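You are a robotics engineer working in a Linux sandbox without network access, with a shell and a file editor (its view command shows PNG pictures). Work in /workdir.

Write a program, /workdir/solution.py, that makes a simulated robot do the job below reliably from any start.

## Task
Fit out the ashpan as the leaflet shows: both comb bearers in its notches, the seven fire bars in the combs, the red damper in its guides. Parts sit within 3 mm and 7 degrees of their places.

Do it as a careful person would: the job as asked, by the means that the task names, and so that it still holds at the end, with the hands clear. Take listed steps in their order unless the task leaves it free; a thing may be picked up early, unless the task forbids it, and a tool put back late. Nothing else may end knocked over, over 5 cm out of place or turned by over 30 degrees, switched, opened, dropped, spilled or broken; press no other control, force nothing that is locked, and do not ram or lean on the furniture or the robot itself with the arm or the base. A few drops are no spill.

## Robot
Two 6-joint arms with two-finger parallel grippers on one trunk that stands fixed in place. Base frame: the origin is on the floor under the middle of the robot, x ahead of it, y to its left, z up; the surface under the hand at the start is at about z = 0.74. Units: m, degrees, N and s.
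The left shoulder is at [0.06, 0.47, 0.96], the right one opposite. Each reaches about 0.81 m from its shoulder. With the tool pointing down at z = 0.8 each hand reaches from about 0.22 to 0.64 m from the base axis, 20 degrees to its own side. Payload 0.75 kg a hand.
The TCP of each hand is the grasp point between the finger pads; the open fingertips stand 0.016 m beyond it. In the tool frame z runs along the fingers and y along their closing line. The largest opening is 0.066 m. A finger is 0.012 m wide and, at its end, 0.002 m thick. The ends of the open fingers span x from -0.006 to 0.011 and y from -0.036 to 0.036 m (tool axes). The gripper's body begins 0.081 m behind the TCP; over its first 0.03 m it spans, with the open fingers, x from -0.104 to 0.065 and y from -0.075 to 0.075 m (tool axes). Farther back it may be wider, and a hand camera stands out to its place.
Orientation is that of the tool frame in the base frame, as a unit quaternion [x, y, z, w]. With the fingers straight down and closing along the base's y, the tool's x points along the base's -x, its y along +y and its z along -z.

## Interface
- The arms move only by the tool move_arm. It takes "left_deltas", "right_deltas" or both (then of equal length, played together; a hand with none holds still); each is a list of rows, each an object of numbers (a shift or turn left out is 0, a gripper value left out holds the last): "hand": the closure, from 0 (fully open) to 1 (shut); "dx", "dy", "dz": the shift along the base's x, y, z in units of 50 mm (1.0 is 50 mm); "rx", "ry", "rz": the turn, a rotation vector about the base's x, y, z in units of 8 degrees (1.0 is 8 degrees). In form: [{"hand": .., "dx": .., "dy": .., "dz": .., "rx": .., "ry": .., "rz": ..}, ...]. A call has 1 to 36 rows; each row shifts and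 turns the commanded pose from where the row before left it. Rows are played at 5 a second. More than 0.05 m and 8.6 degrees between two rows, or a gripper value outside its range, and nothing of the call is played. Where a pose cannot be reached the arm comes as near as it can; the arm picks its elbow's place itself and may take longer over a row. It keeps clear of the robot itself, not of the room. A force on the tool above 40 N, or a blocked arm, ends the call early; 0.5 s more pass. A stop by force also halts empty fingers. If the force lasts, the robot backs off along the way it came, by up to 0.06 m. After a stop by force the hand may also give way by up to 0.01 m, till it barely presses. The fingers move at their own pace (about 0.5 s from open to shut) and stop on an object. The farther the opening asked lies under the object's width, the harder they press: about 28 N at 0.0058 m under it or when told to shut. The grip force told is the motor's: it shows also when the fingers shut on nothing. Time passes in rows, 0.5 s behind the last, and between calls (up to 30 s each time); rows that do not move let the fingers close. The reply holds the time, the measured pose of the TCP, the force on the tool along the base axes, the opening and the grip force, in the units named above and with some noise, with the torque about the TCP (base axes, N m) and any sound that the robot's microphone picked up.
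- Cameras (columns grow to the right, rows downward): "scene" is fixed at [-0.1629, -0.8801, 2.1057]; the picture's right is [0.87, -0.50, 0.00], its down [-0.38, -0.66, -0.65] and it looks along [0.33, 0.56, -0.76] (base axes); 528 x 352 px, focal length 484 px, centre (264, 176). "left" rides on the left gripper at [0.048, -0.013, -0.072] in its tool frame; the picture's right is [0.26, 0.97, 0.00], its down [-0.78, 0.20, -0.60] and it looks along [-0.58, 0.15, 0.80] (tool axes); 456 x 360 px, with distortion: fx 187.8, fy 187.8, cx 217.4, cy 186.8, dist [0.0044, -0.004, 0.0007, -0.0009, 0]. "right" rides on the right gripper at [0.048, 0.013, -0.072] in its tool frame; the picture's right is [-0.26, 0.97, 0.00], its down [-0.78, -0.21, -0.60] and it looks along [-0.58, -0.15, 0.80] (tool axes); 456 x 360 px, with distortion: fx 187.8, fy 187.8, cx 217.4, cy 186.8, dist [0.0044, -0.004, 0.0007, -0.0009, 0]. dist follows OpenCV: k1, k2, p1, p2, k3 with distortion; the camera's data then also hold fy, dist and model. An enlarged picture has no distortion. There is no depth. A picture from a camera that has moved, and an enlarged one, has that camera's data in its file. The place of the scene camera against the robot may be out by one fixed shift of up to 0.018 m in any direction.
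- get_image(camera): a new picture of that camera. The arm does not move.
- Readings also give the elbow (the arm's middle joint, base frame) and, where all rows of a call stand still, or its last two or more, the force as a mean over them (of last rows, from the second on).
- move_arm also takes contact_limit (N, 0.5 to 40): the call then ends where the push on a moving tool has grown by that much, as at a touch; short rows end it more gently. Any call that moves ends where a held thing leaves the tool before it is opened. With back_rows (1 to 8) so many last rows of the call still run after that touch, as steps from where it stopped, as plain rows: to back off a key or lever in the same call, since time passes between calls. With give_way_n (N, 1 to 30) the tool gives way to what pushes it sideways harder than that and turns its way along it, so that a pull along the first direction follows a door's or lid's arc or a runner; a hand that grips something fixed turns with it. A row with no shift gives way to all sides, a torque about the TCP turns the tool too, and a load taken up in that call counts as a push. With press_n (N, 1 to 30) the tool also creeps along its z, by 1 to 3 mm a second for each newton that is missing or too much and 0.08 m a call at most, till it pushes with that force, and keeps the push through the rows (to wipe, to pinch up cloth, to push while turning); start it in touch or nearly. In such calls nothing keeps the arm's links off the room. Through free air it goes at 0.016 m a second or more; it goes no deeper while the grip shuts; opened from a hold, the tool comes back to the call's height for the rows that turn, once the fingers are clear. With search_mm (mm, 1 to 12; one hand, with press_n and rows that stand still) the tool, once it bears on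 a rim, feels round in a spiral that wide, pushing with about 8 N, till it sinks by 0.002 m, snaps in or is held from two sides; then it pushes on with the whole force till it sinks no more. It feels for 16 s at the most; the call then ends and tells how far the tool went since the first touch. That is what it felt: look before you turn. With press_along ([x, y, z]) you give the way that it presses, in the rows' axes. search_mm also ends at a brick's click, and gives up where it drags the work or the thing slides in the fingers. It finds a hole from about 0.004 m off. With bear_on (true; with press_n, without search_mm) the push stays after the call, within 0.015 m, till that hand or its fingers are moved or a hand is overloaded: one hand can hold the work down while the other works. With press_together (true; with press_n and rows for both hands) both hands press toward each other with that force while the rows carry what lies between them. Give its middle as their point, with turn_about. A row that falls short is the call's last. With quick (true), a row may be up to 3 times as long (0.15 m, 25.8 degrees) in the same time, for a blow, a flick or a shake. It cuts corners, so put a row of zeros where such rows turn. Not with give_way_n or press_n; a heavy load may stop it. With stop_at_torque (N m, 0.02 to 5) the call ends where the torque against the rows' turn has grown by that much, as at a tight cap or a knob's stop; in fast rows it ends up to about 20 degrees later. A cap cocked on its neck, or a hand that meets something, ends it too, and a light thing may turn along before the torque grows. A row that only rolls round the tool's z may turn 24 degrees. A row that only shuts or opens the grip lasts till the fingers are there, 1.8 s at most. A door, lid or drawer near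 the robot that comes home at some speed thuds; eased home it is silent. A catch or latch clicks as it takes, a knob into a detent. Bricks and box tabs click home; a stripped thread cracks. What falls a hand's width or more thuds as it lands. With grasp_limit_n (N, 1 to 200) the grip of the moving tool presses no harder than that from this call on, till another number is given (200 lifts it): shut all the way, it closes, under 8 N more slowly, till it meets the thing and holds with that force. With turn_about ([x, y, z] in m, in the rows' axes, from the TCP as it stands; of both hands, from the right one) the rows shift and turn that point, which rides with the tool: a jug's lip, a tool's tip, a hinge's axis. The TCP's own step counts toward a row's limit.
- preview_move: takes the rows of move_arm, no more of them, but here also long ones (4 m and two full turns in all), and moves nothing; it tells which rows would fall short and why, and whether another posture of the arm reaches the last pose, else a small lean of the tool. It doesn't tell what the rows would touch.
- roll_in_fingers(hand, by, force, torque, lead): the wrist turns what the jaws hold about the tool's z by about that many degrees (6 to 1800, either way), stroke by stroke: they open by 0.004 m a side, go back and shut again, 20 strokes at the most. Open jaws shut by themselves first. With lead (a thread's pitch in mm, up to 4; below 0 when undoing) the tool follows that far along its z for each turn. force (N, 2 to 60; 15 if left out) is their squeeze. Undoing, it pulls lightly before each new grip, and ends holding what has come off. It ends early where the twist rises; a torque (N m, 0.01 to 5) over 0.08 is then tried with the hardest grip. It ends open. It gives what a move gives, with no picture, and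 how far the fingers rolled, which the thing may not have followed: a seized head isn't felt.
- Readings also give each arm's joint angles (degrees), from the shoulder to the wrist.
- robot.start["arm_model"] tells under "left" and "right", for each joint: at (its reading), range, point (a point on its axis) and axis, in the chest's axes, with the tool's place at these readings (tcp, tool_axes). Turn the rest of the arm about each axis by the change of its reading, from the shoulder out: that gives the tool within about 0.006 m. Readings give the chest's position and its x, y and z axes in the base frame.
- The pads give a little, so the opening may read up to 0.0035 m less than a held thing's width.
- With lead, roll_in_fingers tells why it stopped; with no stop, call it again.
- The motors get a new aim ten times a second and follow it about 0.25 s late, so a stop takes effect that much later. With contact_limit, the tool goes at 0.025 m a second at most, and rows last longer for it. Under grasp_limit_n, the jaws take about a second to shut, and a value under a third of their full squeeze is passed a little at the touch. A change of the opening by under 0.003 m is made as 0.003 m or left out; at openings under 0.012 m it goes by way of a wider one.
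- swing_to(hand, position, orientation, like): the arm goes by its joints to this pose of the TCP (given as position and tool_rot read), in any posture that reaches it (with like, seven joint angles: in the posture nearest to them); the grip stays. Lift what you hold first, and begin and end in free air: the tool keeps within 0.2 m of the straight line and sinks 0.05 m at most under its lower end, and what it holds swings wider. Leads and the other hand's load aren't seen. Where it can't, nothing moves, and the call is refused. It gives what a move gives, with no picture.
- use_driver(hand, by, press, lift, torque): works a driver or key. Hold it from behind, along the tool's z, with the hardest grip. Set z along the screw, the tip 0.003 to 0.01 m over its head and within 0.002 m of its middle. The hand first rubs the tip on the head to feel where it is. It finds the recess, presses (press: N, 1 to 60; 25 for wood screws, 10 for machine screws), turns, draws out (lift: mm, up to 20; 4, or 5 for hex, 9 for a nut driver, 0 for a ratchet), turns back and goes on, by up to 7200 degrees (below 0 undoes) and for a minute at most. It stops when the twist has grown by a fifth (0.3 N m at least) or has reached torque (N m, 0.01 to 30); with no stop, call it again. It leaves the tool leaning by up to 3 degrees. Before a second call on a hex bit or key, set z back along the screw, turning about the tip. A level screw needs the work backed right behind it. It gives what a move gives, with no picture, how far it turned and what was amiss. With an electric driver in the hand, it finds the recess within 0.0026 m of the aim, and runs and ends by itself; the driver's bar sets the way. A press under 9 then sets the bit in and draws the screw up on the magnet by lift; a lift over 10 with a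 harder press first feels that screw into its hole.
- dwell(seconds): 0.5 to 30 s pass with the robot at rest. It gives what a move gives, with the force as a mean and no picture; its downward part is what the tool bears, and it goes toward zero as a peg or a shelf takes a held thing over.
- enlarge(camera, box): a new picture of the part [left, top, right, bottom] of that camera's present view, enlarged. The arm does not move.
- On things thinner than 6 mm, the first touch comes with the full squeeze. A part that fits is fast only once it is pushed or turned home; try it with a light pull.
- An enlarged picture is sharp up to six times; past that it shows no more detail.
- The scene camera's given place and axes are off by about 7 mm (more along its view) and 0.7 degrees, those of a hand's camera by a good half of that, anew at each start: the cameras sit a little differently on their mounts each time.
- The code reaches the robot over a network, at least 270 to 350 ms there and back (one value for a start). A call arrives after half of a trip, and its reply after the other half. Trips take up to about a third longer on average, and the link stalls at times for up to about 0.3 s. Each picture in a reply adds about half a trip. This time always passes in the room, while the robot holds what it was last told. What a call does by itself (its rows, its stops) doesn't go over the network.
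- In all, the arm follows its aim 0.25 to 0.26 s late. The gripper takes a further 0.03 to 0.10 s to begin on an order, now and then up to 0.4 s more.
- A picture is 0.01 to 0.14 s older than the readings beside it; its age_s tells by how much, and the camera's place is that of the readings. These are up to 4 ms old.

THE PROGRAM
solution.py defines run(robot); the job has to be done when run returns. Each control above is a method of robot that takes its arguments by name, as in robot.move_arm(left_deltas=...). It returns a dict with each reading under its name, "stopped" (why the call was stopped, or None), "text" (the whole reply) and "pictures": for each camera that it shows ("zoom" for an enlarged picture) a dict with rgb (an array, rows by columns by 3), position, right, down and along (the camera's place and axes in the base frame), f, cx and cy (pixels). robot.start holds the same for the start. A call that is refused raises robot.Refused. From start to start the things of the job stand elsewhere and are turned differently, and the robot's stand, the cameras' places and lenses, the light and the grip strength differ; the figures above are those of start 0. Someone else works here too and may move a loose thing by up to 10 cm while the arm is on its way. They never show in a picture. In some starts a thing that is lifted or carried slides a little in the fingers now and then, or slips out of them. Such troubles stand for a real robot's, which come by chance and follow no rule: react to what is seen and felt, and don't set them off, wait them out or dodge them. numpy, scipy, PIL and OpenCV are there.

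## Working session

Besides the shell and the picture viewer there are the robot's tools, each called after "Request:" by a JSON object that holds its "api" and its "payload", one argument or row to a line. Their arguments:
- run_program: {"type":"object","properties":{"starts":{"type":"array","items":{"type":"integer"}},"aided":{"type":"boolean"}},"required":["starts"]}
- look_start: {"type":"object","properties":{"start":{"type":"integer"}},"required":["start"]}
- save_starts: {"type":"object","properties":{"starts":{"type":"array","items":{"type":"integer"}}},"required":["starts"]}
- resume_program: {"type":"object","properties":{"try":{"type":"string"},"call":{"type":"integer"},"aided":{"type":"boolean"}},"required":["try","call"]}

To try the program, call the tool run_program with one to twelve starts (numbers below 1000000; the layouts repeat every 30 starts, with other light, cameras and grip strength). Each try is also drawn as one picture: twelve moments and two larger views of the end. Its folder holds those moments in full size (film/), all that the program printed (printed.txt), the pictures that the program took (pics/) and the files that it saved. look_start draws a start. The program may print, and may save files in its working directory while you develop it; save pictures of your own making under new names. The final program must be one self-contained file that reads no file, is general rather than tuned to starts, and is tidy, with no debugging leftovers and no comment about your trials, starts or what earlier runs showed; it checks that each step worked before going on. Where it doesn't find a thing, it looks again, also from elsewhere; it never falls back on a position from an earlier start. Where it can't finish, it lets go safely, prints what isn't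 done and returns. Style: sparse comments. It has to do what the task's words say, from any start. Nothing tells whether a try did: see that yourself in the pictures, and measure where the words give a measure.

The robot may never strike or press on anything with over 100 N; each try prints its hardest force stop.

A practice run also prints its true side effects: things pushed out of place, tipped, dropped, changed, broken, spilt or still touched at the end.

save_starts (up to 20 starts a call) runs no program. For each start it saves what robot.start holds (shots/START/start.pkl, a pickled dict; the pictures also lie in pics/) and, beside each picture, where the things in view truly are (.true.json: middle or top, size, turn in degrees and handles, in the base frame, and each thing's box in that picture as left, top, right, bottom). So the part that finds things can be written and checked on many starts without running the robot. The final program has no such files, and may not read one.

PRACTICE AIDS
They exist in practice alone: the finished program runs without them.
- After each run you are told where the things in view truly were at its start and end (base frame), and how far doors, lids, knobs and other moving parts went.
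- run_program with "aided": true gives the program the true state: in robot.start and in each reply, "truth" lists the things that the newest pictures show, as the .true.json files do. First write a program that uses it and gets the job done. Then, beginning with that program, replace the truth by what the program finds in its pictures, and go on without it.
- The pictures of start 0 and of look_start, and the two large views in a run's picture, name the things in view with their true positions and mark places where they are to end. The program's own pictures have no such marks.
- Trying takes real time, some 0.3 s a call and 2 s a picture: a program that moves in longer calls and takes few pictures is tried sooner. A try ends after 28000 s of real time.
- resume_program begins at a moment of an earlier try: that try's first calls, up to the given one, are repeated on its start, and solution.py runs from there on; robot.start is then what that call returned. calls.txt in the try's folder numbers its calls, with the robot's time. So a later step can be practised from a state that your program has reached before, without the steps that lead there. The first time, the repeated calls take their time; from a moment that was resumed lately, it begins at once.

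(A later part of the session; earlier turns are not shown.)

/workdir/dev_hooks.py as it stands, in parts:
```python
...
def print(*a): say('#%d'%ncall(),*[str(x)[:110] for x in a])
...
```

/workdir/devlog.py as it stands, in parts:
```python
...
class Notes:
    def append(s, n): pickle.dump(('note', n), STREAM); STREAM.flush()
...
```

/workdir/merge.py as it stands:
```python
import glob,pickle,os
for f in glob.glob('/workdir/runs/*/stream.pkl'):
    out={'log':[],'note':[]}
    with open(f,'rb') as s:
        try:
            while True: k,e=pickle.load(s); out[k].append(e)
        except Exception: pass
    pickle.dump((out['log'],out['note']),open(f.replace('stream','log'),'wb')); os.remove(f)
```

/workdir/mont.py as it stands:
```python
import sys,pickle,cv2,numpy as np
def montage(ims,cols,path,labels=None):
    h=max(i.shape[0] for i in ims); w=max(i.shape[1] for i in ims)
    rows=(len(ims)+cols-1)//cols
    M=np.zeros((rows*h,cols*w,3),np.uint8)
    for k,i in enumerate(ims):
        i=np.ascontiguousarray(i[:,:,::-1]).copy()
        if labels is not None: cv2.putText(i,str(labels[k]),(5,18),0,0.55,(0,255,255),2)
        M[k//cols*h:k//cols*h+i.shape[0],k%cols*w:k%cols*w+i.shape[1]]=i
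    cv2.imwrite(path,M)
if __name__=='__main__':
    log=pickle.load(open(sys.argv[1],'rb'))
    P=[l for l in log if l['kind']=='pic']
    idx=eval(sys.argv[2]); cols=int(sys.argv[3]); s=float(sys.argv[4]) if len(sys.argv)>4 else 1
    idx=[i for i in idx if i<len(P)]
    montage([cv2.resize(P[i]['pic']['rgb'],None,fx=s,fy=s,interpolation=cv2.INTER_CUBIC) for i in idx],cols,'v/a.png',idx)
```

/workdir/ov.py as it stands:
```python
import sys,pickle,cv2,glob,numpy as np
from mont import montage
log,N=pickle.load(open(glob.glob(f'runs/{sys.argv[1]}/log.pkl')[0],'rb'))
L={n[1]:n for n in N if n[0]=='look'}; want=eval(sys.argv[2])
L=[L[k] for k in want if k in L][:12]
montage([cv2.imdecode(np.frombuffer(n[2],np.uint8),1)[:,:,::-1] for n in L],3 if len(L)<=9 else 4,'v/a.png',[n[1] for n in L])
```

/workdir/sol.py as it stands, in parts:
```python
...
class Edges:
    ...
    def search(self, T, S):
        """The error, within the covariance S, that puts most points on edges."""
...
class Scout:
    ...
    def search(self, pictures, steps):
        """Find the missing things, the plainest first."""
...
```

Request:
{"api": "run_program", "payload": {
  "starts": [510,511,513,518,519,525,528,535]
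}}

```text
start 510: the program ran to its end; ended at 890 s after 501 calls; force stops 0; side effects: none; picture: runs/027_start510/film.png
truly, at the start (base frame, m): ashpan middle [0.384, 0.011, 0.765], turned -97.0 degrees; comb bearer middle [0.395, -0.207, 0.775], turned 0.0 degrees; comb bearer middle [0.395, -0.24, 0.775], turned 0.0 degrees; fire bar middle [0.395, 0.263, 0.764], turned 0.0 degrees; fire bar middle [0.395, 0.23, 0.764], turned 0.0 degrees; fire bar middle [0.395, 0.197, 0.764], turned 0.0 degrees; fire bar middle [0.31, 0.365, 0.754], turned 143.0 degrees; fire bar middle [0.395, 0.131, 0.764], turned 0.0 degrees; fire bar middle [0.395, -0.141, 0.764], turned 0.0 degrees; fire bar middle [0.395, -0.174, 0.764], turned 0.0 degrees; damper slide middle [0.395, -0.273, 0.782], turned 0.0 degrees
truly, at the end (base frame, m): ashpan middle [0.384, 0.011, 0.765], turned -97.0 degrees; comb bearer middle [0.323, 0.019, 0.782], turned -97.0 degrees; comb bearer middle [0.452, 0.002, 0.782], turned -97.0 degrees; fire bar middle [0.388, 0.011, 0.788], turned 173.0 degrees; fire bar middle [0.392, 0.053, 0.788], turned 172.0 degrees; fire bar middle [0.39, 0.032, 0.788], turned 172.0 degrees; fire bar middle [0.395, 0.074, 0.788], turned -8.0 degrees; fire bar middle [0.385, -0.01, 0.788], turned -8.0 degrees; fire bar middle [0.383, -0.03, 0.788], turned -8.0 degrees; fire bar middle [0.38, -0.052, 0.788], turned 173.0 degrees; damper slide middle [0.295, 0.023, 0.778], turned -97.0 degrees; scrap tray middle [0.575, 0.57, 0.754], turned -90.0 degrees
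GHOST #83 pan0 [-33. -32.   0.] 2
GHOST #83 bar11 [ 6. -7.  0.] -9
#96 Looking again: a pan is not where it was expected
#166 Looking again: a part has slipped from the fingers
#501 All parts are in their places.

start 511: the program ran to its end; ended at 864 s after 448 calls; force stops 0; side effects: none; picture: runs/027_start511/film.png
truly, at the start (base frame, m): ashpan middle [0.36, 0.028, 0.765], turned -83.0 degrees; comb bearer middle [0.345, -0.157, 0.775], turned 0.0 degrees; comb bearer middle [0.345, -0.19, 0.775], turned 0.0 degrees; fire bar middle [0.213, 0.371, 0.754], turned -74.0 degrees; fire bar middle [0.345, 0.28, 0.764], turned 0.0 degrees; fire bar middle [0.345, 0.247, 0.764], turned 0.0 degrees; fire bar middle [0.345, 0.214, 0.764], turned 0.0 degrees; fire bar middle [0.345, 0.181, 0.764], turned 0.0 degrees; fire bar middle [0.345, -0.091, 0.764], turned 0.0 degrees; fire bar middle [0.345, -0.124, 0.764], turned 0.0 degrees; damper slide middle [0.345, -0.223, 0.782], turned 0.0 degrees; firegrate leaflet middle [0.706, 0.15, 0.873], turned -91.0 degrees
truly, at the end (base frame, m): ashpan middle [0.36, 0.028, 0.765], turned -83.0 degrees; comb bearer middle [0.299, 0.022, 0.782], turned -83.0 degrees; comb bearer middle [0.428, 0.038, 0.782], turned -83.0 degrees; fire bar middle [0.367, 0.01, 0.788], turned -173.0 degrees; fire bar middle [0.363, 0.03, 0.788], turned -173.0 degrees; fire bar middle [0.359, 0.072, 0.788], turned -173.0 degrees; fire bar middle [0.355, 0.093, 0.788], turned -173.0 degrees; fire bar middle [0.361, 0.051, 0.788], turned -173.0 degrees; fire bar middle [0.371, -0.033, 0.788], turned -173.0 degrees; fire bar middle [0.369, -0.012, 0.788], turned -173.0 degrees; damper slide middle [0.27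, 0.018, 0.778], turned -83.0 degrees; scrap tray middle [0.525, 0.62, 0.754], turned -90.0 degrees; firegrate leaflet middle [0.706, 0.15, 0.873], turned -91.0 degrees
GHOST #83 bar11 [-2.  8.  0.] 10
GHOST #232 pan0 [61. 47.  0.] -7
#246 Looking again: a pan is not where it was expected
#448 All parts are in their places.

start 513: the program ran to its end; ended at 4025 s after 2035 calls; force stops 0; side effects: none; picture: runs/027_start513/film.png
truly, at the start (base frame, m): ashpan middle [0.474, 0.045, 0.765], turned -172.0 degrees; comb bearer middle [0.445, -0.157, 0.775], turned 0.0 degrees; comb bearer middle [0.445, -0.19, 0.775], turned 0.0 degrees; fire bar middle [0.501, 0.434, 0.754], turned -43.0 degrees; fire bar middle [0.445, 0.28, 0.764], turned 0.0 degrees; fire bar middle [0.445, 0.247, 0.764], turned 0.0 degrees; fire bar middle [0.445, 0.214, 0.764], turned 0.0 degrees; fire bar middle [0.445, 0.181, 0.764], turned 0.0 degrees; fire bar middle [0.445, -0.091, 0.764], turned 0.0 degrees; fire bar middle [0.445, -0.124, 0.764], turned 0.0 degrees; damper slide middle [0.445, -0.223, 0.782], turned 0.0 degrees; firegrate leaflet middle [0.768, 0.152, 0.873], turned -98.0 degrees
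truly, at the end (base frame, m): ashpan middle [0.489, 0.06, 0.765], turned -167.0 degrees; comb bearer middle [0.476, 0.12, 0.782], turned -167.0 degrees; comb bearer middle [0.506, -0.007, 0.782], turned 13.0 degrees; fire bar middle [0.532, 0.066, 0.788], turned 103.0 degrees; fire bar middle [0.552, 0.072, 0.788], turned 103.0 degrees; fire bar middle [0.47, 0.053, 0.788], turned 104.0 degrees; fire bar middle [0.512, 0.062, 0.788], turned 104.0 degrees; fire bar middle [0.491, 0.057, 0.788], turned -76.0 degrees; fire bar middle [0.429, 0.041, 0.788], turned 104.0 degrees; fire bar middle [0.451, 0.046, 0.788], turned 104.0 degrees; damper slide middle [0.513, -0.034, 0.774], turned 13.0 degrees; scrap tray middle [0.625, 0.62, 0.754], turned -90.0 degrees
GHOST #83 bar11 [32. 32.  0.] -2
#119 Looking again: a pan is not where it was expected
#187 Looking again: a bar is not where it was expected
PULL #199 left r0 o-36 l15 [-43.  12.   0.]
GHOST #439 pan0 [  4. -12.   0.] -3
#471 Looking again: a pan is not where it was expected
#576 Looking again: damper does not sit right
DRAG #659 dam12 right [509. -35. 773.] [ 0. -1. 14.] at [1. 0. 1.] by [ 2. -8.  0.]
DRAG #693 dam12 right [516. -62. 760.] [ -57.   -0. -167.] at [ 20.  -3. -32.] by [-38. -11.   0.]
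#783 Looking again: damper is not in its place
DRAG #803 dam12 right [512. -34. 774.] [  -0.   -0. -166.] at [ 0. -0.  1.] by [-2. -8.  0.]
#867 Looking again: damper does not sit right
DRAG #949 dam12 right [511. -35. 773.] [  -0.    1. -166.] at [-1. -0.  1.] by [ 2. -8.  0.]
DRAG #1044 dam12 right [510. -35. 774.] [-0.  1. 13.] at [-0. -0.  1.] by [ 2. -8.  0.]
DRAG #1139 dam12 right [511. -35. 774.] [ 0.  1. 13.] at [-1.  0.  1.] by [-2. -8.  0.]
DRAG #1234 dam12 right [511. -36. 773.] [-0.  1. 13.] at [-1. -0.  1.] by [-2. -8.  0.]
#1360 Looking again: damper does not sit right
#1421 Looking again: damper does not sit right
#1555 Looking again: damper is not in its place
DRAG #1575 dam12 right [510. -35. 773.] [-0. -1. 14.] at [ 1. -0.  1.] by [ 2. -8.  0.]
#1678 Looking again: the fingers do not get down beside a damper
DRAG #1762 dam12 right [510. -37. 774.] [-0.  0. 13.] at [-0. -0.  1.] by [ 11. -12.   0.]
DRAG #1859 dam12 right [510. -35. 773.] [ 1. -2. 13.] at [1. 1. 1.] by [ 11. -12.   0.]
#1954 Looking again: no damper is in sight
#2034 Looking again: no grip takes a damper to its seat
#2035 Not done: damper

start 518: the program ran to its end; ended at 1223 s after 645 calls; force stops 0; side effects: none; picture: runs/027_start518/film.png
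truly, at the start (base frame, m): ashpan middle [0.556, 0.036, 0.765], turned 68.0 degrees; comb bearer middle [0.516, -0.25, 0.752], turned -5.0 degrees; comb bearer middle [0.445, -0.19, 0.775], turned 0.0 degrees; fire bar middle [0.445, 0.313, 0.764], turned 0.0 degrees; fire bar middle [0.639, 0.36, 0.754], turned 20.0 degrees; fire bar middle [0.445, 0.247, 0.764], turned 0.0 degrees; fire bar middle [0.445, 0.214, 0.764], turned 0.0 degrees; fire bar middle [0.445, 0.181, 0.764], turned 0.0 degrees; fire bar middle [0.326, 0.031, 0.754], turned -87.0 degrees; fire bar middle [0.445, -0.124, 0.764], turned 0.0 degrees; damper slide middle [0.445, -0.223, 0.782], turned 0.0 degrees
truly, at the end (base frame, m): ashpan middle [0.509, 0.036, 0.765], turned 57.0 degrees; comb bearer middle [0.451, 0.072, 0.782], turned -122.0 degrees; comb bearer middle [0.561, 0.002, 0.782], turned 57.0 degrees; fire bar middle [0.494, 0.019, 0.788], turned 147.0 degrees; fire bar middle [0.507, 0.036, 0.788], turned -33.0 degrees; fire bar middle [0.483, 0.001, 0.788], turned 147.0 degrees; fire bar middle [0.472, -0.016, 0.788], turned 147.0 degrees; fire bar middle [0.539, 0.091, 0.788], turned -33.0 degrees; fire bar middle [0.528, 0.073, 0.788], turned -33.0 degrees; fire bar middle [0.517, 0.055, 0.788], turned -33.0 degrees; damper slide middle [0.584, -0.013, 0.778], turned -123.0 degrees; scrap tray middle [0.625, 0.62, 0.754], turned -90.0 degrees
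PULL #77 left r0 o36 l15 [-43.   0.  -6.]
PULL #105 left r0 o12 l28 [-4.2  -7.64 -2.9 ]
GHOST #139 pan0 [72. 27.  0.] -7
GHOST #139 bar6 [54.  1.  0.] 13
#139 Looking again: no hand reaches the place of comb bearer 1
PULL #220 right r0 o-36 l40 [-2.34 -6.6  -8.03]
#645 All parts are in their places.

start 519: the program ran to its end; ended at 1234 s after 658 calls; force stops 0; side effects: none; picture: runs/027_start519/film.png
truly, at the start (base frame, m): ashpan middle [0.43, 0.041, 0.765], turned -102.0 degrees; comb bearer middle [0.422, -0.255, 0.752], turned -8.0 degrees; comb bearer middle [0.395, -0.19, 0.775], turned 0.0 degrees; fire bar middle [0.439, 0.411, 0.754], turned -21.0 degrees; fire bar middle [0.395, 0.28, 0.764], turned 0.0 degrees; fire bar middle [0.395, 0.247, 0.764], turned 0.0 degrees; fire bar middle [0.395, 0.214, 0.764], turned 0.0 degrees; fire bar middle [0.395, 0.181, 0.764], turned 0.0 degrees; fire bar middle [0.395, -0.091, 0.764], turned 0.0 degrees; fire bar middle [0.395, -0.124, 0.764], turned 0.0 degrees; damper slide middle [0.395, -0.223, 0.782], turned 0.0 degrees
truly, at the end (base frame, m): ashpan middle [0.43, 0.041, 0.765], turned -102.0 degrees; comb bearer middle [0.498, 0.028, 0.782], turned -102.0 degrees; comb bearer middle [0.37, 0.055, 0.782], turned -102.0 degrees; fire bar middle [0.42, -0.02, 0.788], turned -12.0 degrees; fire bar middle [0.435, 0.041, 0.788], turned 168.0 degrees; fire bar middle [0.442, 0.083, 0.788], turned 168.0 degrees; fire bar middle [0.446, 0.104, 0.788], turned 168.0 degrees; fire bar middle [0.438, 0.063, 0.788], turned 168.0 degrees; fire bar middle [0.431, 0.021, 0.788], turned -12.0 degrees; fire bar middle [0.425, 0.001, 0.788], turned -12.0 degrees; damper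 slide middle [0.343, 0.06, 0.778], turned -102.0 degrees; scrap tray middle [0.575, 0.62, 0.754], turned -90.0 degrees
GHOST #83 bar11 [43. 23.  0.] -4
#164 Looking again: a bar is not where it was expected
GHOST #279 pan0 [-7. 10.  0.] -14
#293 Looking again: a pan is not where it was expected
#345 Looking again: a part has slipped from the fingers
DRAG #478 bar10 left [408. 493. 743.] [ 78.  -0. 131.] at [ 20.   4. -13.] by [-101.  103.    0.]
#511 Looking again: a part has slipped from the fingers
#532 Looking again: a part has slipped from the fingers
#658 All parts are in their places.

start 525: the program ran to its end; ended at 832 s after 456 calls; force stops 0; side effects: none; picture: runs/027_start525/film.png
truly, at the start (base frame, m): ashpan middle [0.449, 0.082, 0.765], turned -116.0 degrees; comb bearer middle [0.345, -0.107, 0.775], turned 0.0 degrees; comb bearer middle [0.345, -0.14, 0.775], turned 0.0 degrees; fire bar middle [0.345, 0.363, 0.764], turned 0.0 degrees; fire bar middle [0.455, 0.437, 0.754], turned 20.0 degrees; fire bar middle [0.345, 0.297, 0.764], turned 0.0 degrees; fire bar middle [0.345, 0.264, 0.764], turned 0.0 degrees; fire bar middle [0.345, 0.231, 0.764], turned 0.0 degrees; fire bar middle [0.385, -0.208, 0.754], turned 2.0 degrees; fire bar middle [0.345, -0.074, 0.764], turned 0.0 degrees; damper slide middle [0.345, -0.173, 0.782], turned 0.0 degrees; firegrate leaflet middle [0.718, 0.113, 0.873], turned -86.0 degrees
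truly, at the end (base frame, m): ashpan middle [0.449, 0.082, 0.765], turned -116.0 degrees; comb bearer middle [0.394, 0.11, 0.782], turned -116.0 degrees; comb bearer middle [0.51, 0.051, 0.782], turned -116.0 degrees; fire bar middle [0.434, 0.043, 0.788], turned 153.0 degrees; fire bar middle [0.452, 0.081, 0.788], turned 153.0 degrees; fire bar middle [0.444, 0.061, 0.788], turned 153.0 degrees; fire bar middle [0.461, 0.1, 0.788], turned 153.0 degrees; fire bar middle [0.481, 0.137, 0.788], turned -27.0 degrees; fire bar middle [0.472, 0.118, 0.788], turned 153.0 degrees; fire bar middle [0.424, 0.024, 0.788], turned -27.0 degrees; damper slide middle [0.369, 0.122, 0.778], turned -116.0 degrees; scrap tray middle [0.525, 0.67, 0.754], turned -90.0 degrees
GHOST #83 bar10 [15.  7.  0.] -4
GHOST #83 bar11 [13. 66.  0.] 29
#153 Looking again: a bar is not where it was expected
GHOST #284 pan0 [ 38. -15.   0.] 12
#298 Looking again: a pan is not where it was expected
#456 All parts are in their places.

start 528: the program ran to its end; ended at 1340 s after 732 calls; force stops 0; side effects: none; picture: runs/027_start528/film.png
truly, at the start (base frame, m): ashpan middle [0.576, -0.008, 0.765], turned 5.0 degrees; comb bearer middle [0.445, -0.207, 0.775], turned 0.0 degrees; comb bearer middle [0.445, -0.24, 0.775], turned 0.0 degrees; fire bar middle [0.377, 0.294, 0.744], turned 179.0 degrees; fire bar middle [0.445, 0.23, 0.764], turned 0.0 degrees; fire bar middle [0.445, 0.197, 0.764], turned 0.0 degrees; fire bar middle [0.445, 0.164, 0.764], turned 0.0 degrees; fire bar middle [0.445, 0.131, 0.764], turned 0.0 degrees; fire bar middle [0.445, -0.141, 0.764], turned 0.0 degrees; fire bar middle [0.445, -0.174, 0.764], turned 0.0 degrees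; damper slide middle [0.445, -0.273, 0.782], turned 0.0 degrees
truly, at the end (base frame, m): ashpan middle [0.538, 0.004, 0.765], turned 28.0 degrees; comb bearer middle [0.506, 0.064, 0.782], turned 28.0 degrees; comb bearer middle [0.566, -0.051, 0.782], turned 28.0 degrees; fire bar middle [0.592, 0.037, 0.788], turned -62.0 degrees; fire bar middle [0.554, 0.016, 0.788], turned -62.0 degrees; fire bar middle [0.517, -0.004, 0.788], turned 118.0 degrees; fire bar middle [0.498, -0.013, 0.788], turned -62.0 degrees; fire bar middle [0.535, 0.007, 0.788], turned -62.0 degrees; fire bar middle [0.573, 0.025, 0.788], turned -62.0 degrees; fire bar middle [0.48, -0.024, 0.788], turned 118.0 degrees; damper slide middle [0.579, -0.075, 0.778], turned -153.0 degrees; scrap tray middle [0.625, 0.57, 0.754], turned -90.0 degrees
PULL #77 left r0 o-48 l28 [-43.  12.  18.]
#86 Looking again: the fingers did not shut on a pan
PULL #163 right r0 o-36 l28 [14.82 13.04 13.95]
GHOST #198 pan0 [ 48. -40.   0.] 19
GHOST #198 bar5 [63.  5.  0.] -6
#214 Looking again: a pan is not where it was expected
DRAG #553 bar5 left [376. 294. 744.] [ 83.   0. 179.] at [ 20.   4. -13.] by [-24.   0.   0.]
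DRAG #579 bar5 left [370. 294. 745.] [-83.  -0.  -1.] at [-20.  -4. -14.] by [-16.   1.   0.]
#732 All parts are in their places.

start 535: the program ran to its end; ended at 920 s after 487 calls; force stops 0; side effects: none; picture: runs/027_start535/film.png
truly, at the start (base frame, m): ashpan middle [0.412, -0.001, 0.765], turned 96.0 degrees; comb bearer middle [0.395, -0.207, 0.775], turned 0.0 degrees; comb bearer middle [0.395, -0.24, 0.775], turned 0.0 degrees; fire bar middle [0.436, 0.368, 0.754], turned 173.0 degrees; fire bar middle [0.395, 0.23, 0.764], turned 0.0 degrees; fire bar middle [0.395, 0.197, 0.764], turned 0.0 degrees; fire bar middle [0.395, 0.164, 0.764], turned 0.0 degrees; fire bar middle [0.395, 0.131, 0.764], turned 0.0 degrees; fire bar middle [0.373, -0.113, 0.744], turned 1.0 degrees; fire bar middle [0.395, -0.174, 0.764], turned 0.0 degrees; damper slide middle [0.395, -0.273, 0.782], turned 0.0 degrees; firegrate leaflet middle [0.706, 0.077, 0.873], turned -101.0 degrees
truly, at the end (base frame, m): ashpan middle [0.412, -0.001, 0.765], turned 96.0 degrees; comb bearer middle [0.344, -0.009, 0.782], turned -84.0 degrees; comb bearer middle [0.474, 0.004, 0.782], turned -84.0 degrees; fire bar middle [0.405, 0.039, 0.788], turned 6.0 degrees; fire bar middle [0.406, 0.018, 0.788], turned -174.0 degrees; fire bar middle [0.409, -0.003, 0.788], turned -174.0 degrees; fire bar middle [0.411, -0.023, 0.788], turned -174.0 degrees; fire bar middle [0.413, -0.045, 0.788], turned 6.0 degrees; fire bar middle [0.402, 0.06, 0.788], turned -174.0 degrees; fire bar middle [0.414, -0.066, 0.788], turned -174.0 degrees; damper slide middle [0.502, 0.009, 0.778], turned -84.0 degrees; scrap tray middle [0.575, 0.57, 0.754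], turned -90.0 degrees
GHOST #83 pan0 [11. -1.  0.] -3
GHOST #83 bar5 [-17.   5.   0.] -2
GHOST #83 bar11 [-73. -27.   0.] 5
#167 Looking again: a part has slipped from the fingers
DRAG #320 bar5 right [ 358. -109.  744.] [-82.  -0.  -1.] at [-60.  -5. -13.] by [-48.   1.   0.]
DRAG #355 bar5 right [ 332. -109.  744.] [-82.   0.   1.] at [-40.  -4. -13.] by [-24.   1.   0.]
#487 All parts are in their places.
```

```bash
cd /workdir; python3 merge.py 2>&1 | tail -3; cat ex.sh; ./ex.sh 027_start513 95 215 | cut -c1-210 | head -90
```

```text
#!/bin/bash
# ex.sh RUN FROM TO : verbose lines between call numbers, compact
python - "$@" <<'P'
import sys,re
run,a,b=sys.argv[1],int(sys.argv[2]),int(sys.argv[3]); n=0; full=len(sys.argv)>4
for l in open(f'/workdir/runs/{run}/verbose.txt'):
    m=re.search(r'#(\d+)',l)
    if m: n=int(m.group(1))
    if a<=n<=b and (full or (' look ' not in l and 'held off' not in l)): print(re.sub(r' +',' ',l.rstrip())[:200])
P
 held [-0.05 0.05 1.14 0.89 0.19 0.13] doubt [0.15 0.13 0.19 0.22 0.13 0.1 ]
 #100 reach r z 34.9 miss [ 0.64 -0.65 -0.55] F [ 0.3 0.4 -0.4] gap 7.8
 #101 reach r z 22.9 miss [0.91 0.04 0.81] F [-0.4 -3.1 2.2] gap 7.8
 #102 gap r 13.8 -> 13.9 0.1 t 192.7
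 #103 reach r z 83.9 miss [0.16 1.23 1. ] F [-0.3 -1. -1.6] gap 13.9
TAKE #103 bea3 left r0 o0 l15 gap 20 [311. 0. 753.] [ 0. 0. -90.]
 #105 gap l 30.0 -> 29.9 0.0 t 201.3
 #108 gap l 20.0 -> 20.0 0.0 t 207.5
 #109 reach l z 44.9 miss [-1.65 2.07 -2.17] F [-0.8 0.8 1.1] gap 20.0
 #110 reach l z 44.9 miss [-0.12 -1.01 0.79] F [-1.1 2.2 -0.1] gap 20.0
 #111 reach l z 24.9 miss [-0.38 0.44 0.74] F [ 0.3 -1. 1.1] gap 20.0
 #112 gap l 0.0 -> 7.8 20.7 t 213.7
 #113 reach l z 85.2 miss [-0.61 0.99 -4.62] F [ 1. 0.2 -5. ] gap 7.8
 held [-0.63 0.06 -0.23 -0.87 0.19 -0.09] doubt [0.16 0.15 0.19 0.29 0.16 0.12]
PUT #114 comb bearer 1 left
 watch (array([-0. , 0.78, -0.63]), np.float64(0.32))
 held [-0.56 0.04 -0.25 -1.39 0.25 0.03] doubt [0.14 0.12 0.17 0.22 0.13 0.1 ]
 to seat [ 1.83 0.31 51.72 0.51 -0.07 0.37]
!! #119 Looking again: a pan is not where it was expected
BACK_OFF #119 left
BACK_OFF #119 right
 #131 gap r 66.0 -> 66.1 0.1 t 255.4
 review pan0:0.15 rac1:0.49 rac2:0.45 bea3:0.67 bea4:0.62 bar5:0.87 bar6:0.78 bar7:0.85 bar8:0.91 bar9:0.93 bar10:0.92 bar11:nan dam12:nan
 adopt 1500 pan0 [530. 38. 765.] [ 0. 0. -169.]
 review pan0:0.82
 searched; missing [] cpu 92 mem 499
 stock pan0 [530. 38. 765.] [ -0. 0. -169.]
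PUT #140 comb bearer 1 left
 watch (array([ 0.32, 0.72, -0.62]), np.float64(0.32))
 held [-0.46 0.03 -0.22 -0.97 0.34 0.11] doubt [0.14 0.1 0.17 0.22 0.12 0.09]
 to seat [ 0.3 -1.29 52.14 0.16 -0.26 0.12]
 #146 reach l z 67.1 miss [-1.11 1.16 0.29] F [ 1.4 -1.5 -0.6] gap 7.8
 held [-0.41 0.06 -0.27 -0.95 0.31 0.16] doubt [0.14 0.11 0.16 0.21 0.12 0.09]
 to seat [-1.01 1.17 12.84 0.13 0.2 0.15]
 #149 reach l z 55.1 miss [-1.17 0.41 -0.13] F [-2.6 2.5 0.2] gap 7.8
 held [-0.44 0. -0.2 -1.07 0.37 0.08] doubt [0.13 0.11 0.16 0.21 0.12 0.09]
 to seat [-0.97 0.72 1.02 0.33 0.24 -0. ]
 #152 gap l 13.8 -> 13.9 0.1 t 298.6
 #153 reach l z 115.1 miss [ 0.07 -0.3 1.36] F [ 0.2 -0.2 -1.6] gap 13.9
 #154 gap l 40.0 -> 40.0 0.1 t 301.8
 SEATED comb bearer 1 [-0.82 0.89 0.52 2.51 -0.04 0.02] doubt [0.15 0.16 0.19 0.33 0.13 0.1 ]
TAKE #156 bea4 right r0 o-21 l28 gap 20 [ 443. -191. 775.] [ -0. -0. 180.]
 #158 gap r 30.0 -> 29.9 0.0 t 310.4
 #161 gap r 20.0 -> 20.0 0.0 t 316.7
 #162 reach r z 64.5 miss [-1.23 -2.19 -1.82] F [-1.2 -0.5 0.7] gap 20.0
 #163 reach r z 64.5 miss [ 0.34 0.27 -0.23] F [ 0.2 -1.8 -2.1] gap 20.0
 #164 reach r z 44.5 miss [-1.26 -1.37 -0.67] F [-0.2 -1.3 0.4] gap 20.0
 #165 reach r z 44.5 miss [ 0.09 -0.28 -0.16] F [-1.4 -2.3 1. ] gap 20.0
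 #166 gap r 0.0 -> 7.8 20.8 t 324.3
 #167 reach r z 104.4 miss [-0.59 0.35 -1.38] F [ 1.6 -1.1 -3.4] gap 7.8
 held [ 0.14 0.13 -0.27 0.12 0.15 -0.06] doubt [0.16 0.15 0.19 0.29 0.18 0.12]
PUT #168 comb bearer 2 right
 watch (array([ 0.25, 0.75, -0.62]), np.float64(0.25))
 held [ 0.21 0.09 -0.38 0.02 0.13 -0.11] doubt [0.14 0.12 0.17 0.22 0.12 0.09]
 to seat [-0.32 -1.96 52.26 -0.43 0.26 0.2 ]
 #173 reach r z 65.2 miss [-1.1 0.57 -0.58] F [-1.9 -2.3 -1.1] gap 7.8
 held [ 0.26 0.11 -0.49 -0.13 0.02 -0.08] doubt [0.13 0.12 0.17 0.22 0.13 0.09]
 to seat [ 1.22 -0.54 11.7 -0.52 -0.23 -0.21]
 #176 reach r z 53.3 miss [0.31 0.49 0.98] F [-4. -5.6 -1.7] gap 7.8
 held [ 0.19 0.1 -0.31 -0.16 0.04 -0.1 ] doubt [0.13 0.11 0.17 0.21 0.13 0.09]
 to seat [-0.63 -0.53 2.4 -0.18 0.02 -0.01]
 #179 gap r 13.8 -> 13.9 0.0 t 341.9
 #180 reach r z 115.3 miss [0.42 1.88 1.64] F [ 1.7 2.1 -2. ] gap 13.9
 #181 gap r 40.0 -> 40.0 0.0 t 345.3
 SEATED comb bearer 2 [-0.6 -0.4 0.77 0.92 0.01 -0.04] doubt [0.15 0.15 0.17 0.25 0.12 0.1 ]
TAKE #183 bar11 left r0 o-15 l40 gap 24 [533. 465. 754.] [ 0. -2. -45.]
 #185 gap l 30.0 -> 29.9 0.1 t 354.9
!! #187 Looking again: a bar is not where it was expected
BACK_OFF #187 left
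BACK_OFF #187 right
 #188 gap l 66.0 -> 65.8 0.1 t 364.1
 #199 gap r 66.0 -> 65.8 0.1 t 386.2
 review pan0:nan rac1:0.57 rac2:nan bea3:nan bea4:nan bar5:nan bar6:nan bar7:0.78 bar8:nan bar9:nan bar10:nan dam12:nan
 adopt 1500 bar11 [502. 435. 758.] [ 0. 0. 136.]
 review bar11:0.90
 searched; missing [] cpu 102 mem 499
 stock bar11 [502. 435. 756.] [ -1. 3. 137.]
!! PULL #199 left r0 o-36 l15 [-43. 12. 0.]
 #200 gap l 30.0 -> 29.9 0.1 t 394.0
 #203 gap l 14.8 -> 14.8 0.0 t 399.8
 #204 reach l z 75.2 miss [-0.75 0.41 -0.43] F [0.4 0.4 0.6] gap 14.8
 #205 reach l z 55.2 miss [0.57 0.03 0.76] F [-0.1 -0.6 1.4] gap 14.8
 #206 gap l 0.0 -> 2.9 20.7 t 404.6
 #207 reach l z 55.1 miss [ 8.12 4.24 -0.05] F [ 9.8 -5.2 -4.6] gap 2.9
 #208 reach l z 55.1 miss [13.54 8.45 -0.08] F [ 8.7 -2.8 -3.9] gap 2.9
 #209 reach l z 55.1 miss [14.82 12.04 0.03] F [ 8.3 -2.2 -2.2] gap 2.9
 #210 reach l z 55.1 miss [-0.17 -0.09 0.07] F [ 0.8 -0.9 -4.7] gap 2.9
 #211 gap l 14.8 -> 14.8 0.1 t 414.0
 #212 reach l z 115.2 miss [-0.47 0.75 -1.53] F [ 0.5 0.1 -1.9] gap 14.8
 pulled; off goal [ 2.48 6.7 -0.13 -0.13 -0.02 2.06]
```

View /workdir/runs/027_start513/film.png

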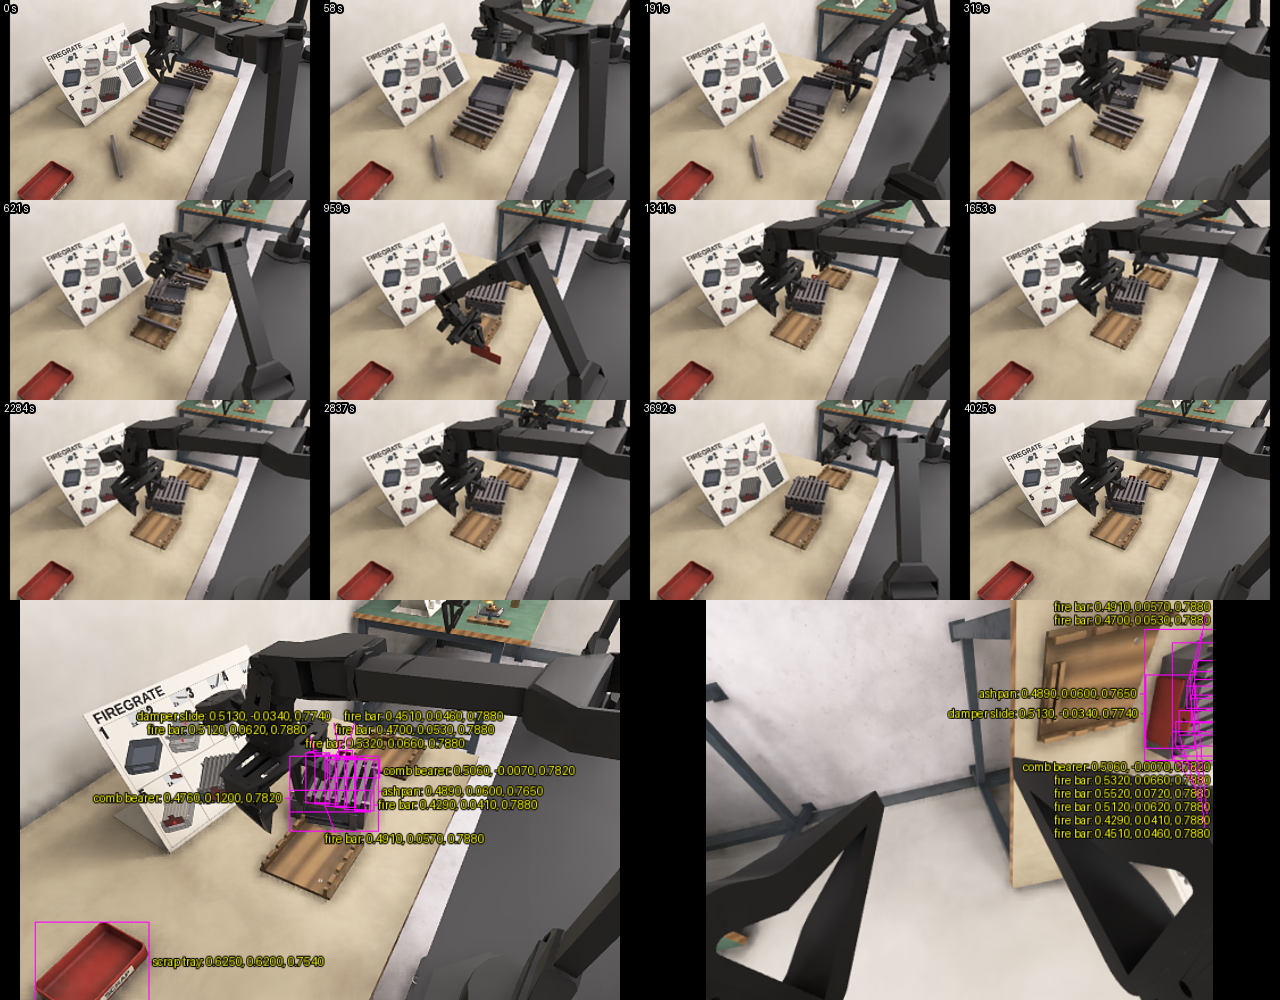

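```bash
cd /workdir; ./ex.sh 027_start513 60 120 1 | grep -E 'look|TAKE|PUT|SET|PASS' | sed -E 's/(bar|bea|rac|dam)[0-9]+:[0-9.]+//g' | tr -s ' ' | paste - - - - | cut -c1-200; ./ex.sh 027_start513 439 580 | grep -vE 'reach|gap|held' | cut -c1-220; grep -h -E 'pulled|PULL' runs/02[0-7]*/verbose.txt | cut -c1-100
```

```text
 #60 look l	 #61 look lz	 #63 look l	 #64 look lz
 #66 look l	 #67 look lz	 #69 look l	 #70 look lz
 #72 look l	 #73 look lz	 #76 look r	 #77 look rz
 #79 look r	 #80 look rz	 #82 look r	 #83 look rz
TAKE #83 bea3 right r0 o0 l15 gap 20 [ 443. -158. 775.] [ -1. -0. 180.]	 #87 look r pan0:0.99 	 #94 look r pan0:0.91 	PASS_ON #94 right
SET_DOWN #94 right	 #98 look lz pan0:0.82 	 #99 look r pan0:0.95 	TAKE #103 bea3 left r0 o0 l15 gap 20 [311. 0. 753.] [ 0. 0. -90.]
 #107 look l pan0:0.06 	 #114 look l pan0:0.05 	PUT #114 comb bearer 1 left	 #118 look rz pan0:0.16 
 #119 look l pan0:0.09 			
 SEATED fire bar 7 [-0.19 -0.06 0.36 -1.02 0.03 -0.01] doubt [0.2 0.16 0.21 0.66 0.17 0.14]
!! GHOST #439 pan0 [ 4. -12. 0.] -3
PASS_ON #452 right
PUT #465 damper left
 watch (array([ 0.05, 0.8 , -0.6 ]), np.float64(0.32))
 to seat [ 3.06 -0.77 82.12 0.34 1.41 -3.51]
!! #471 Looking again: a pan is not where it was expected
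BACK_OFF #471 left
BACK_OFF #471 right
 review pan0:0.45 rac1:0.56 rac2:0.65 bea3:0.28 bea4:0.29 bar5:0.84 bar6:0.82 bar7:0.76 bar8:0.80 bar9:0.82 bar10:0.81 bar11:0.81 dam12:0.80
 adopt 1500 pan0 [490. 53. 765.] [ 0. 0. 13.]
 review pan0:0.55
 review
 review
 adopt 600 bea3 [474. 120. 783.] [ 0. 0. 13.]
 adopt 600 bea4 [504. -7. 782.] [ 0. 0. 13.]
 review bea3:0.50 bea4:0.49
 searched; missing [] cpu 165 mem 499
 stock pan0 [489. 53. 765.] [ 0. 0. 13.] bar5 [550. 67. 788.] [ -0. 0. -77.]
SET_DOWN #492 left
 watch None
PUT #510 fire bar 7 left
 watch (array([-0.07, 0.79, -0.61]), np.float64(0.32))
 to seat [-2.32 0.06 48.17 3.5 2.57 0.14]
 to seat [-2.31 -1.37 9.05 0.02 0.63 -0.06]
 to seat [-0.19 1.38 13.88 0.4 0.19 0.14]
 to seat [-1.33 -0.57 10.24 -0.56 0.47 -0.04]
 to seat [-0.31 -0.79 -0.25 -0.24 -0.03 0.09]
 SEATED fire bar 7 [-0.19 -0.4 -0.26 1.07 -0.01 0.16] doubt [0.26 0.18 0.23 0.85 0.21 0.19]
PASS_ON #541 left
PUT #553 damper right
 watch (array([ 0.3 , 0.75, -0.6 ]), np.float64(0.25))
 to seat [-0.18 -1.17 81.14 0.19 0.31 0.84]
 to seat [ 1.06 3.51 42.14 -0.3 -0.36 0.28]
 to seat [-0.95 0.08 44.37 0.25 -0.28 -0.18]
 to seat [-0.12 0.11 29.88 0.06 -0.09 0.09]
 to seat [ 0.09 0.62 2.18 -0.13 -0.23 -0.36]
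!! #576 Looking again: damper does not sit right
BACK_OFF #576 left
BACK_OFF #576 right
!! PULL #62 left r0 o-48 l28 [-43.  12.  24.]
  pulled; off goal [ 0.93  0.07  0.04  0.01  0.01 -0.78]
!! PULL #65 left r0 o36 l15 [-43.   0.  -6.]
  pulled; off goal [ 4.12  7.34 -0.11  0.    0.05  2.59]
!! PULL #87 left r0 o24 l28 [-2.97 -7.57 -2.65]
  pulled; off goal [ 2.07  4.32 -0.11  0.    0.05  2.5 ]
!! PULL #199 left r0 o-36 l15 [-43.  12.   0.]
  pulled; off goal [ 2.48  6.7  -0.13 -0.13 -0.02  2.06]
!! PULL #77 left r0 o36 l15 [-43.   0.  -6.]
  pulled; off goal [ 4.29  6.92 -0.06 -0.13 -0.03  2.46]
!! PULL #105 left r0 o12 l28 [-4.2  -7.64 -2.9 ]
  pulled; off goal [ 2.63  7.02 -0.06 -0.13 -0.03  1.87]
!! PULL #220 right r0 o-36 l40 [-2.34 -6.6  -8.03]
  pulled; off goal [-2.52 -0.12 -0.06 -0.14 -0.01  0.78]
!! PULL #77 left r0 o-48 l28 [-43.  12.  18.]
!! PULL #163 right r0 o-36 l28 [14.82 13.04 13.95]
  pulled; off goal [ 2.11 -0.4  -0.06 -0.03 -0.06 -0.65]
```

```bash
cd /workdir; ./ex.sh 027_start528 74 200 | cut -c1-220 | head -70; python3 ov.py 027_start528 "[76,77,80,81,82,89,90,92,93]"
```

```text
 adopt 1500 bea3 [ 444. -207. 775.] [ 0. 0. -0.]
 adopt 1500 bea4 [ 444. -240. 775.] [0. 0. 0.]
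 adopt 1500 bar5 [376. 294. 744.] [ 82. 0. 179.]
 adopt 1500 bar6 [ 443. -142. 764.] [0. 0. 0.]
 adopt 1500 bar7 [443. 131. 764.] [ 0. 0. -0.]
 adopt 1500 bar8 [ 444. -174. 764.] [ 0. 0. 180.]
 adopt 1500 bar9 [442. 164. 764.] [ 0. 0. -0.]
 adopt 1500 bar10 [443. 197. 764.] [ 0. 0. -0.]
 adopt 1500 bar11 [444. 230. 764.] [ 0. 0. -0.]
 adopt 1500 dam12 [ 443. -274. 782.] [ 0. 0. -180.]
 adopt 1500 rac1 [444. 198. 754.] [ 0. 0. -0.]
 adopt 1500 rac2 [ 444. -208. 754.] [ 0. 0. -180.]
 review bea3:0.68 bea4:0.67 bar5:0.83 bar6:0.85 bar7:0.87 bar8:0.81 bar9:0.87 bar10:0.84 bar11:0.83 dam12:0.68 rac1:0.53 rac2:0.54
 searched; missing [] cpu 64 mem 516
 stock pan0 [575. -7. 765.] [0. 0. 5.]
!! PULL #77 left r0 o-48 l28 [-43. 12. 18.]
 #79 gap l 30.0 -> 30.0 0.0 t 148.8
 #82 gap l 14.8 -> 15.0 0.0 t 154.6
 #83 reach l z 73.5 miss [ 0.16 0.46 -1.32] F [ 0.9 -0.5 1.2] gap 15.0
 #84 reach l z 53.5 miss [ 1.36 -1.02 3.23] F [ 0.9 -1.1 1.4] gap 15.0
 #85 reach l z 53.5 miss [ 0.05 -0.56 0.95] F [-4.3 2.7 0.9] gap 15.0
 #86 gap l 0.0 -> 0.0 16.0 t 160.8
!! #86 Looking again: the fingers did not shut on a pan
BACK_OFF #86 left
 #87 gap l 12.5 -> 12.0 0.1 t 162.1
 #88 reach l z 111.1 miss [ 0. -0.5 -0.18] F [ 4.2 -3.5 -2.1] gap 12.0
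BACK_OFF #88 right
 #89 gap l 66.0 -> 65.8 0.1 t 165.9
 review pan0:0.10 rac1:0.40 rac2:0.34 bea3:0.59 bea4:nan bar5:nan bar6:0.79 bar7:0.86 bar8:0.89 bar9:nan bar10:nan bar11:nan dam12:nan
 adopt 1500 pan0 [518. -8. 765.] [ 0. 0. 15.]
 review pan0:0.83
 review
 review
 review
 searched; missing ['rack'] cpu 81 mem 516
 review pan0:0.81 rac1:0.52 bea3:0.67 bea4:0.71 bar5:0.84 bar6:0.83 bar7:0.86 bar8:0.76 bar9:0.84 bar10:0.85 bar11:0.84 dam12:0.66
 adopt 1500 rac2 [ 443. -208. 754.] [ -0. 0. -180.]
 review rac2:0.56
 searched; missing [] cpu 113 mem 516
 stock pan0 [518. -8. 765.] [ 0. -0. 15.]
!! PULL #163 right r0 o-36 l28 [14.82 13.04 13.95]
 #165 gap r 30.0 -> 30.0 0.1 t 315.9
 #168 gap r 14.8 -> 15.0 0.0 t 324.2
 #169 reach r z 73.3 miss [-0.87 1.23 0.63] F [0.1 0. 1.1] gap 15.0
 #170 reach r z 73.3 miss [-0.16 0.48 -0.7 ] F [2.4 2.9 0.1] gap 15.0
 #171 reach r z 53.3 miss [0.69 0.87 3.03] F [0.3 0. 1.5] gap 15.0
 #172 reach r z 53.3 miss [-0.11 0.15 1.8 ] F [-1.4 -0.9 0.6] gap 15.0
 #173 gap r 0.0 -> 2.9 20.2 t 331.9
 #174 reach r z 54.6 miss [ 1.34 -0.64 -0.11] F [-5.8 -5.3 0.8] gap 3.0
 #175 reach r z 54.5 miss [ 0.04 -0.01 0.05] F [-4.5 -4. -0.4] gap 2.9
 #176 gap r 14.8 -> 14.9 0.1 t 337.3
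 #177 reach r z 115.7 miss [ 0.82 0.73 -1.48] F [ 0.1 0.6 -2.2] gap 14.9
 pulled; off goal [ 2.11 -0.4 -0.06 -0.03 -0.06 -0.65]
BACK_OFF #177 left
BACK_OFF #177 right
 #189 gap r 66.0 -> 66.0 0.0 t 365.9
 review pan0:0.83 rac1:0.51 rac2:0.63 bea3:0.69 bea4:0.60 bar5:nan bar6:0.87 bar7:0.88 bar8:0.83 bar9:0.93 bar10:0.85 bar11:0.81 dam12:nan
 searched; missing [] cpu 124 mem 516
 stock pan0 [536. 5. 765.] [ 0. 0. 28.]
!! GHOST #198 pan0 [ 48. -40. 0.] 19
!! GHOST #198 bar5 [63. 5. 0.] -6
TAKE #198 bea4 right r0 o-21 l28 gap 20 [ 443. -239. 775.] [0. 0. 0.]
 #199 gap r 30.0 -> 30.0 0.1 t 382.0
```

View /workdir/v/a.png

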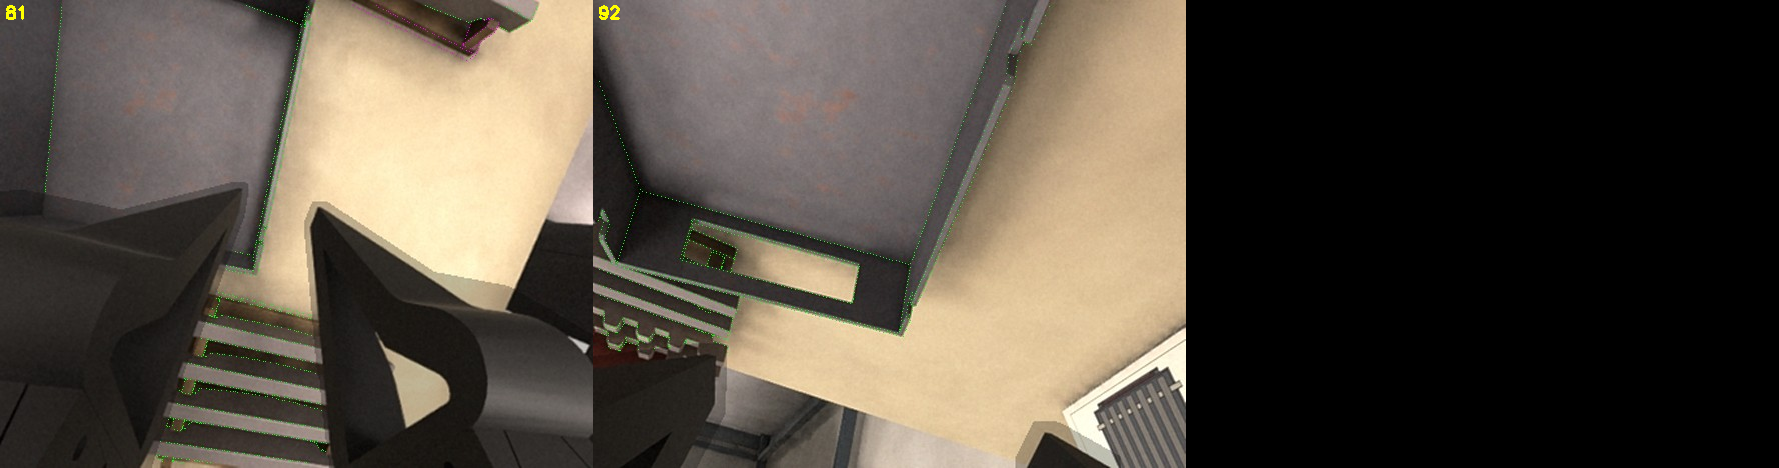

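```bash
cd /workdir; python3 - <<'E'
import re,glob,numpy as np
np.set_printoptions(precision=2,suppress=True,linewidth=200)
D={}
for r in sorted(glob.glob('runs/02[3-7]_start*/verbose.txt')):
    inp=None; cur=[]; k=0
    for l in open(r):
        if l.startswith('PUT'): inp=l.split()[2]; cur=[]; k=0
        elif 'SEATED' in l or l.startswith('!!'): inp=None
        elif inp and ' look ' in l:
            m=re.search(r'pan0:([\d.]+)',l); cur.append(float(m.group(1)) if m else np.nan)
        elif inp and 'to seat' in l:
            D.setdefault((inp,min(k,1)),[]).append((np.nanmean(cur) if cur else np.nan,cur,r[5:18])); cur=[]; k+=1
for key,v in D.items():
    v.sort(key=lambda x:x[0]); print(key,len(v),[(x[1],x[2]) for x in v[:6]])
E
```

```text
('comb', 0) 67 [([0.05, 0.1], '027_start528/'), ([0.09, 0.09], '027_start510/'), ([0.16, 0.09], '027_start513/'), ([0.23, 0.19], '027_start535/'), ([0.72, 0.61], '024_start79/v'), ([0.72, 0.75], '025_start88/v')]
('comb', 1) 144 [([0.76, 0.71], '024_start79/v'), ([0.79, 0.72], '027_start510/'), ([0.96, 0.56], '027_start535/'), ([0.76, 0.77], '025_start86/v'), ([0.76, 0.78], '023_start66/v'), ([0.76, 0.78], '025_start82/v')]
('fire', 0) 226 [([0.03, 0.03], '027_start511/'), ([0.1, 0.12], '027_start525/'), ([0.13, 0.2], '027_start519/'), ([0.67, 0.34], '027_start513/'), ([0.67, 0.57], '023_start69/v'), ([0.63, 0.78], '023_start70/v')]
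('fire', 1) 550 [([0.59, 0.53], '027_start513/'), ([0.63, 0.52], '027_start513/'), ([0.64, 0.52], '027_start513/'), ([0.74, 0.48], '024_start76/v'), ([0.65, 0.57], '027_start513/'), ([0.75, 0.5], '024_start76/v')]
('damper', 0) 37 [([0.39, 0.51], '027_start513/'), ([0.78, 0.45], '027_start518/'), ([0.69, 0.58], '027_start513/'), ([0.77, 0.52], '025_start87/v'), ([0.72, 0.58], '027_start513/'), ([0.71, 0.6], '027_start513/')]
('damper', 1) 177 [([0.79, 0.41], '027_start513/'), ([0.79, 0.41], '027_start519/'), ([0.63, 0.67], '027_start513/'), ([0.67, 0.64], '025_start87/v'), ([0.75, 0.57], '027_start513/'), ([0.68, 0.64], '025_start87/v')]
```

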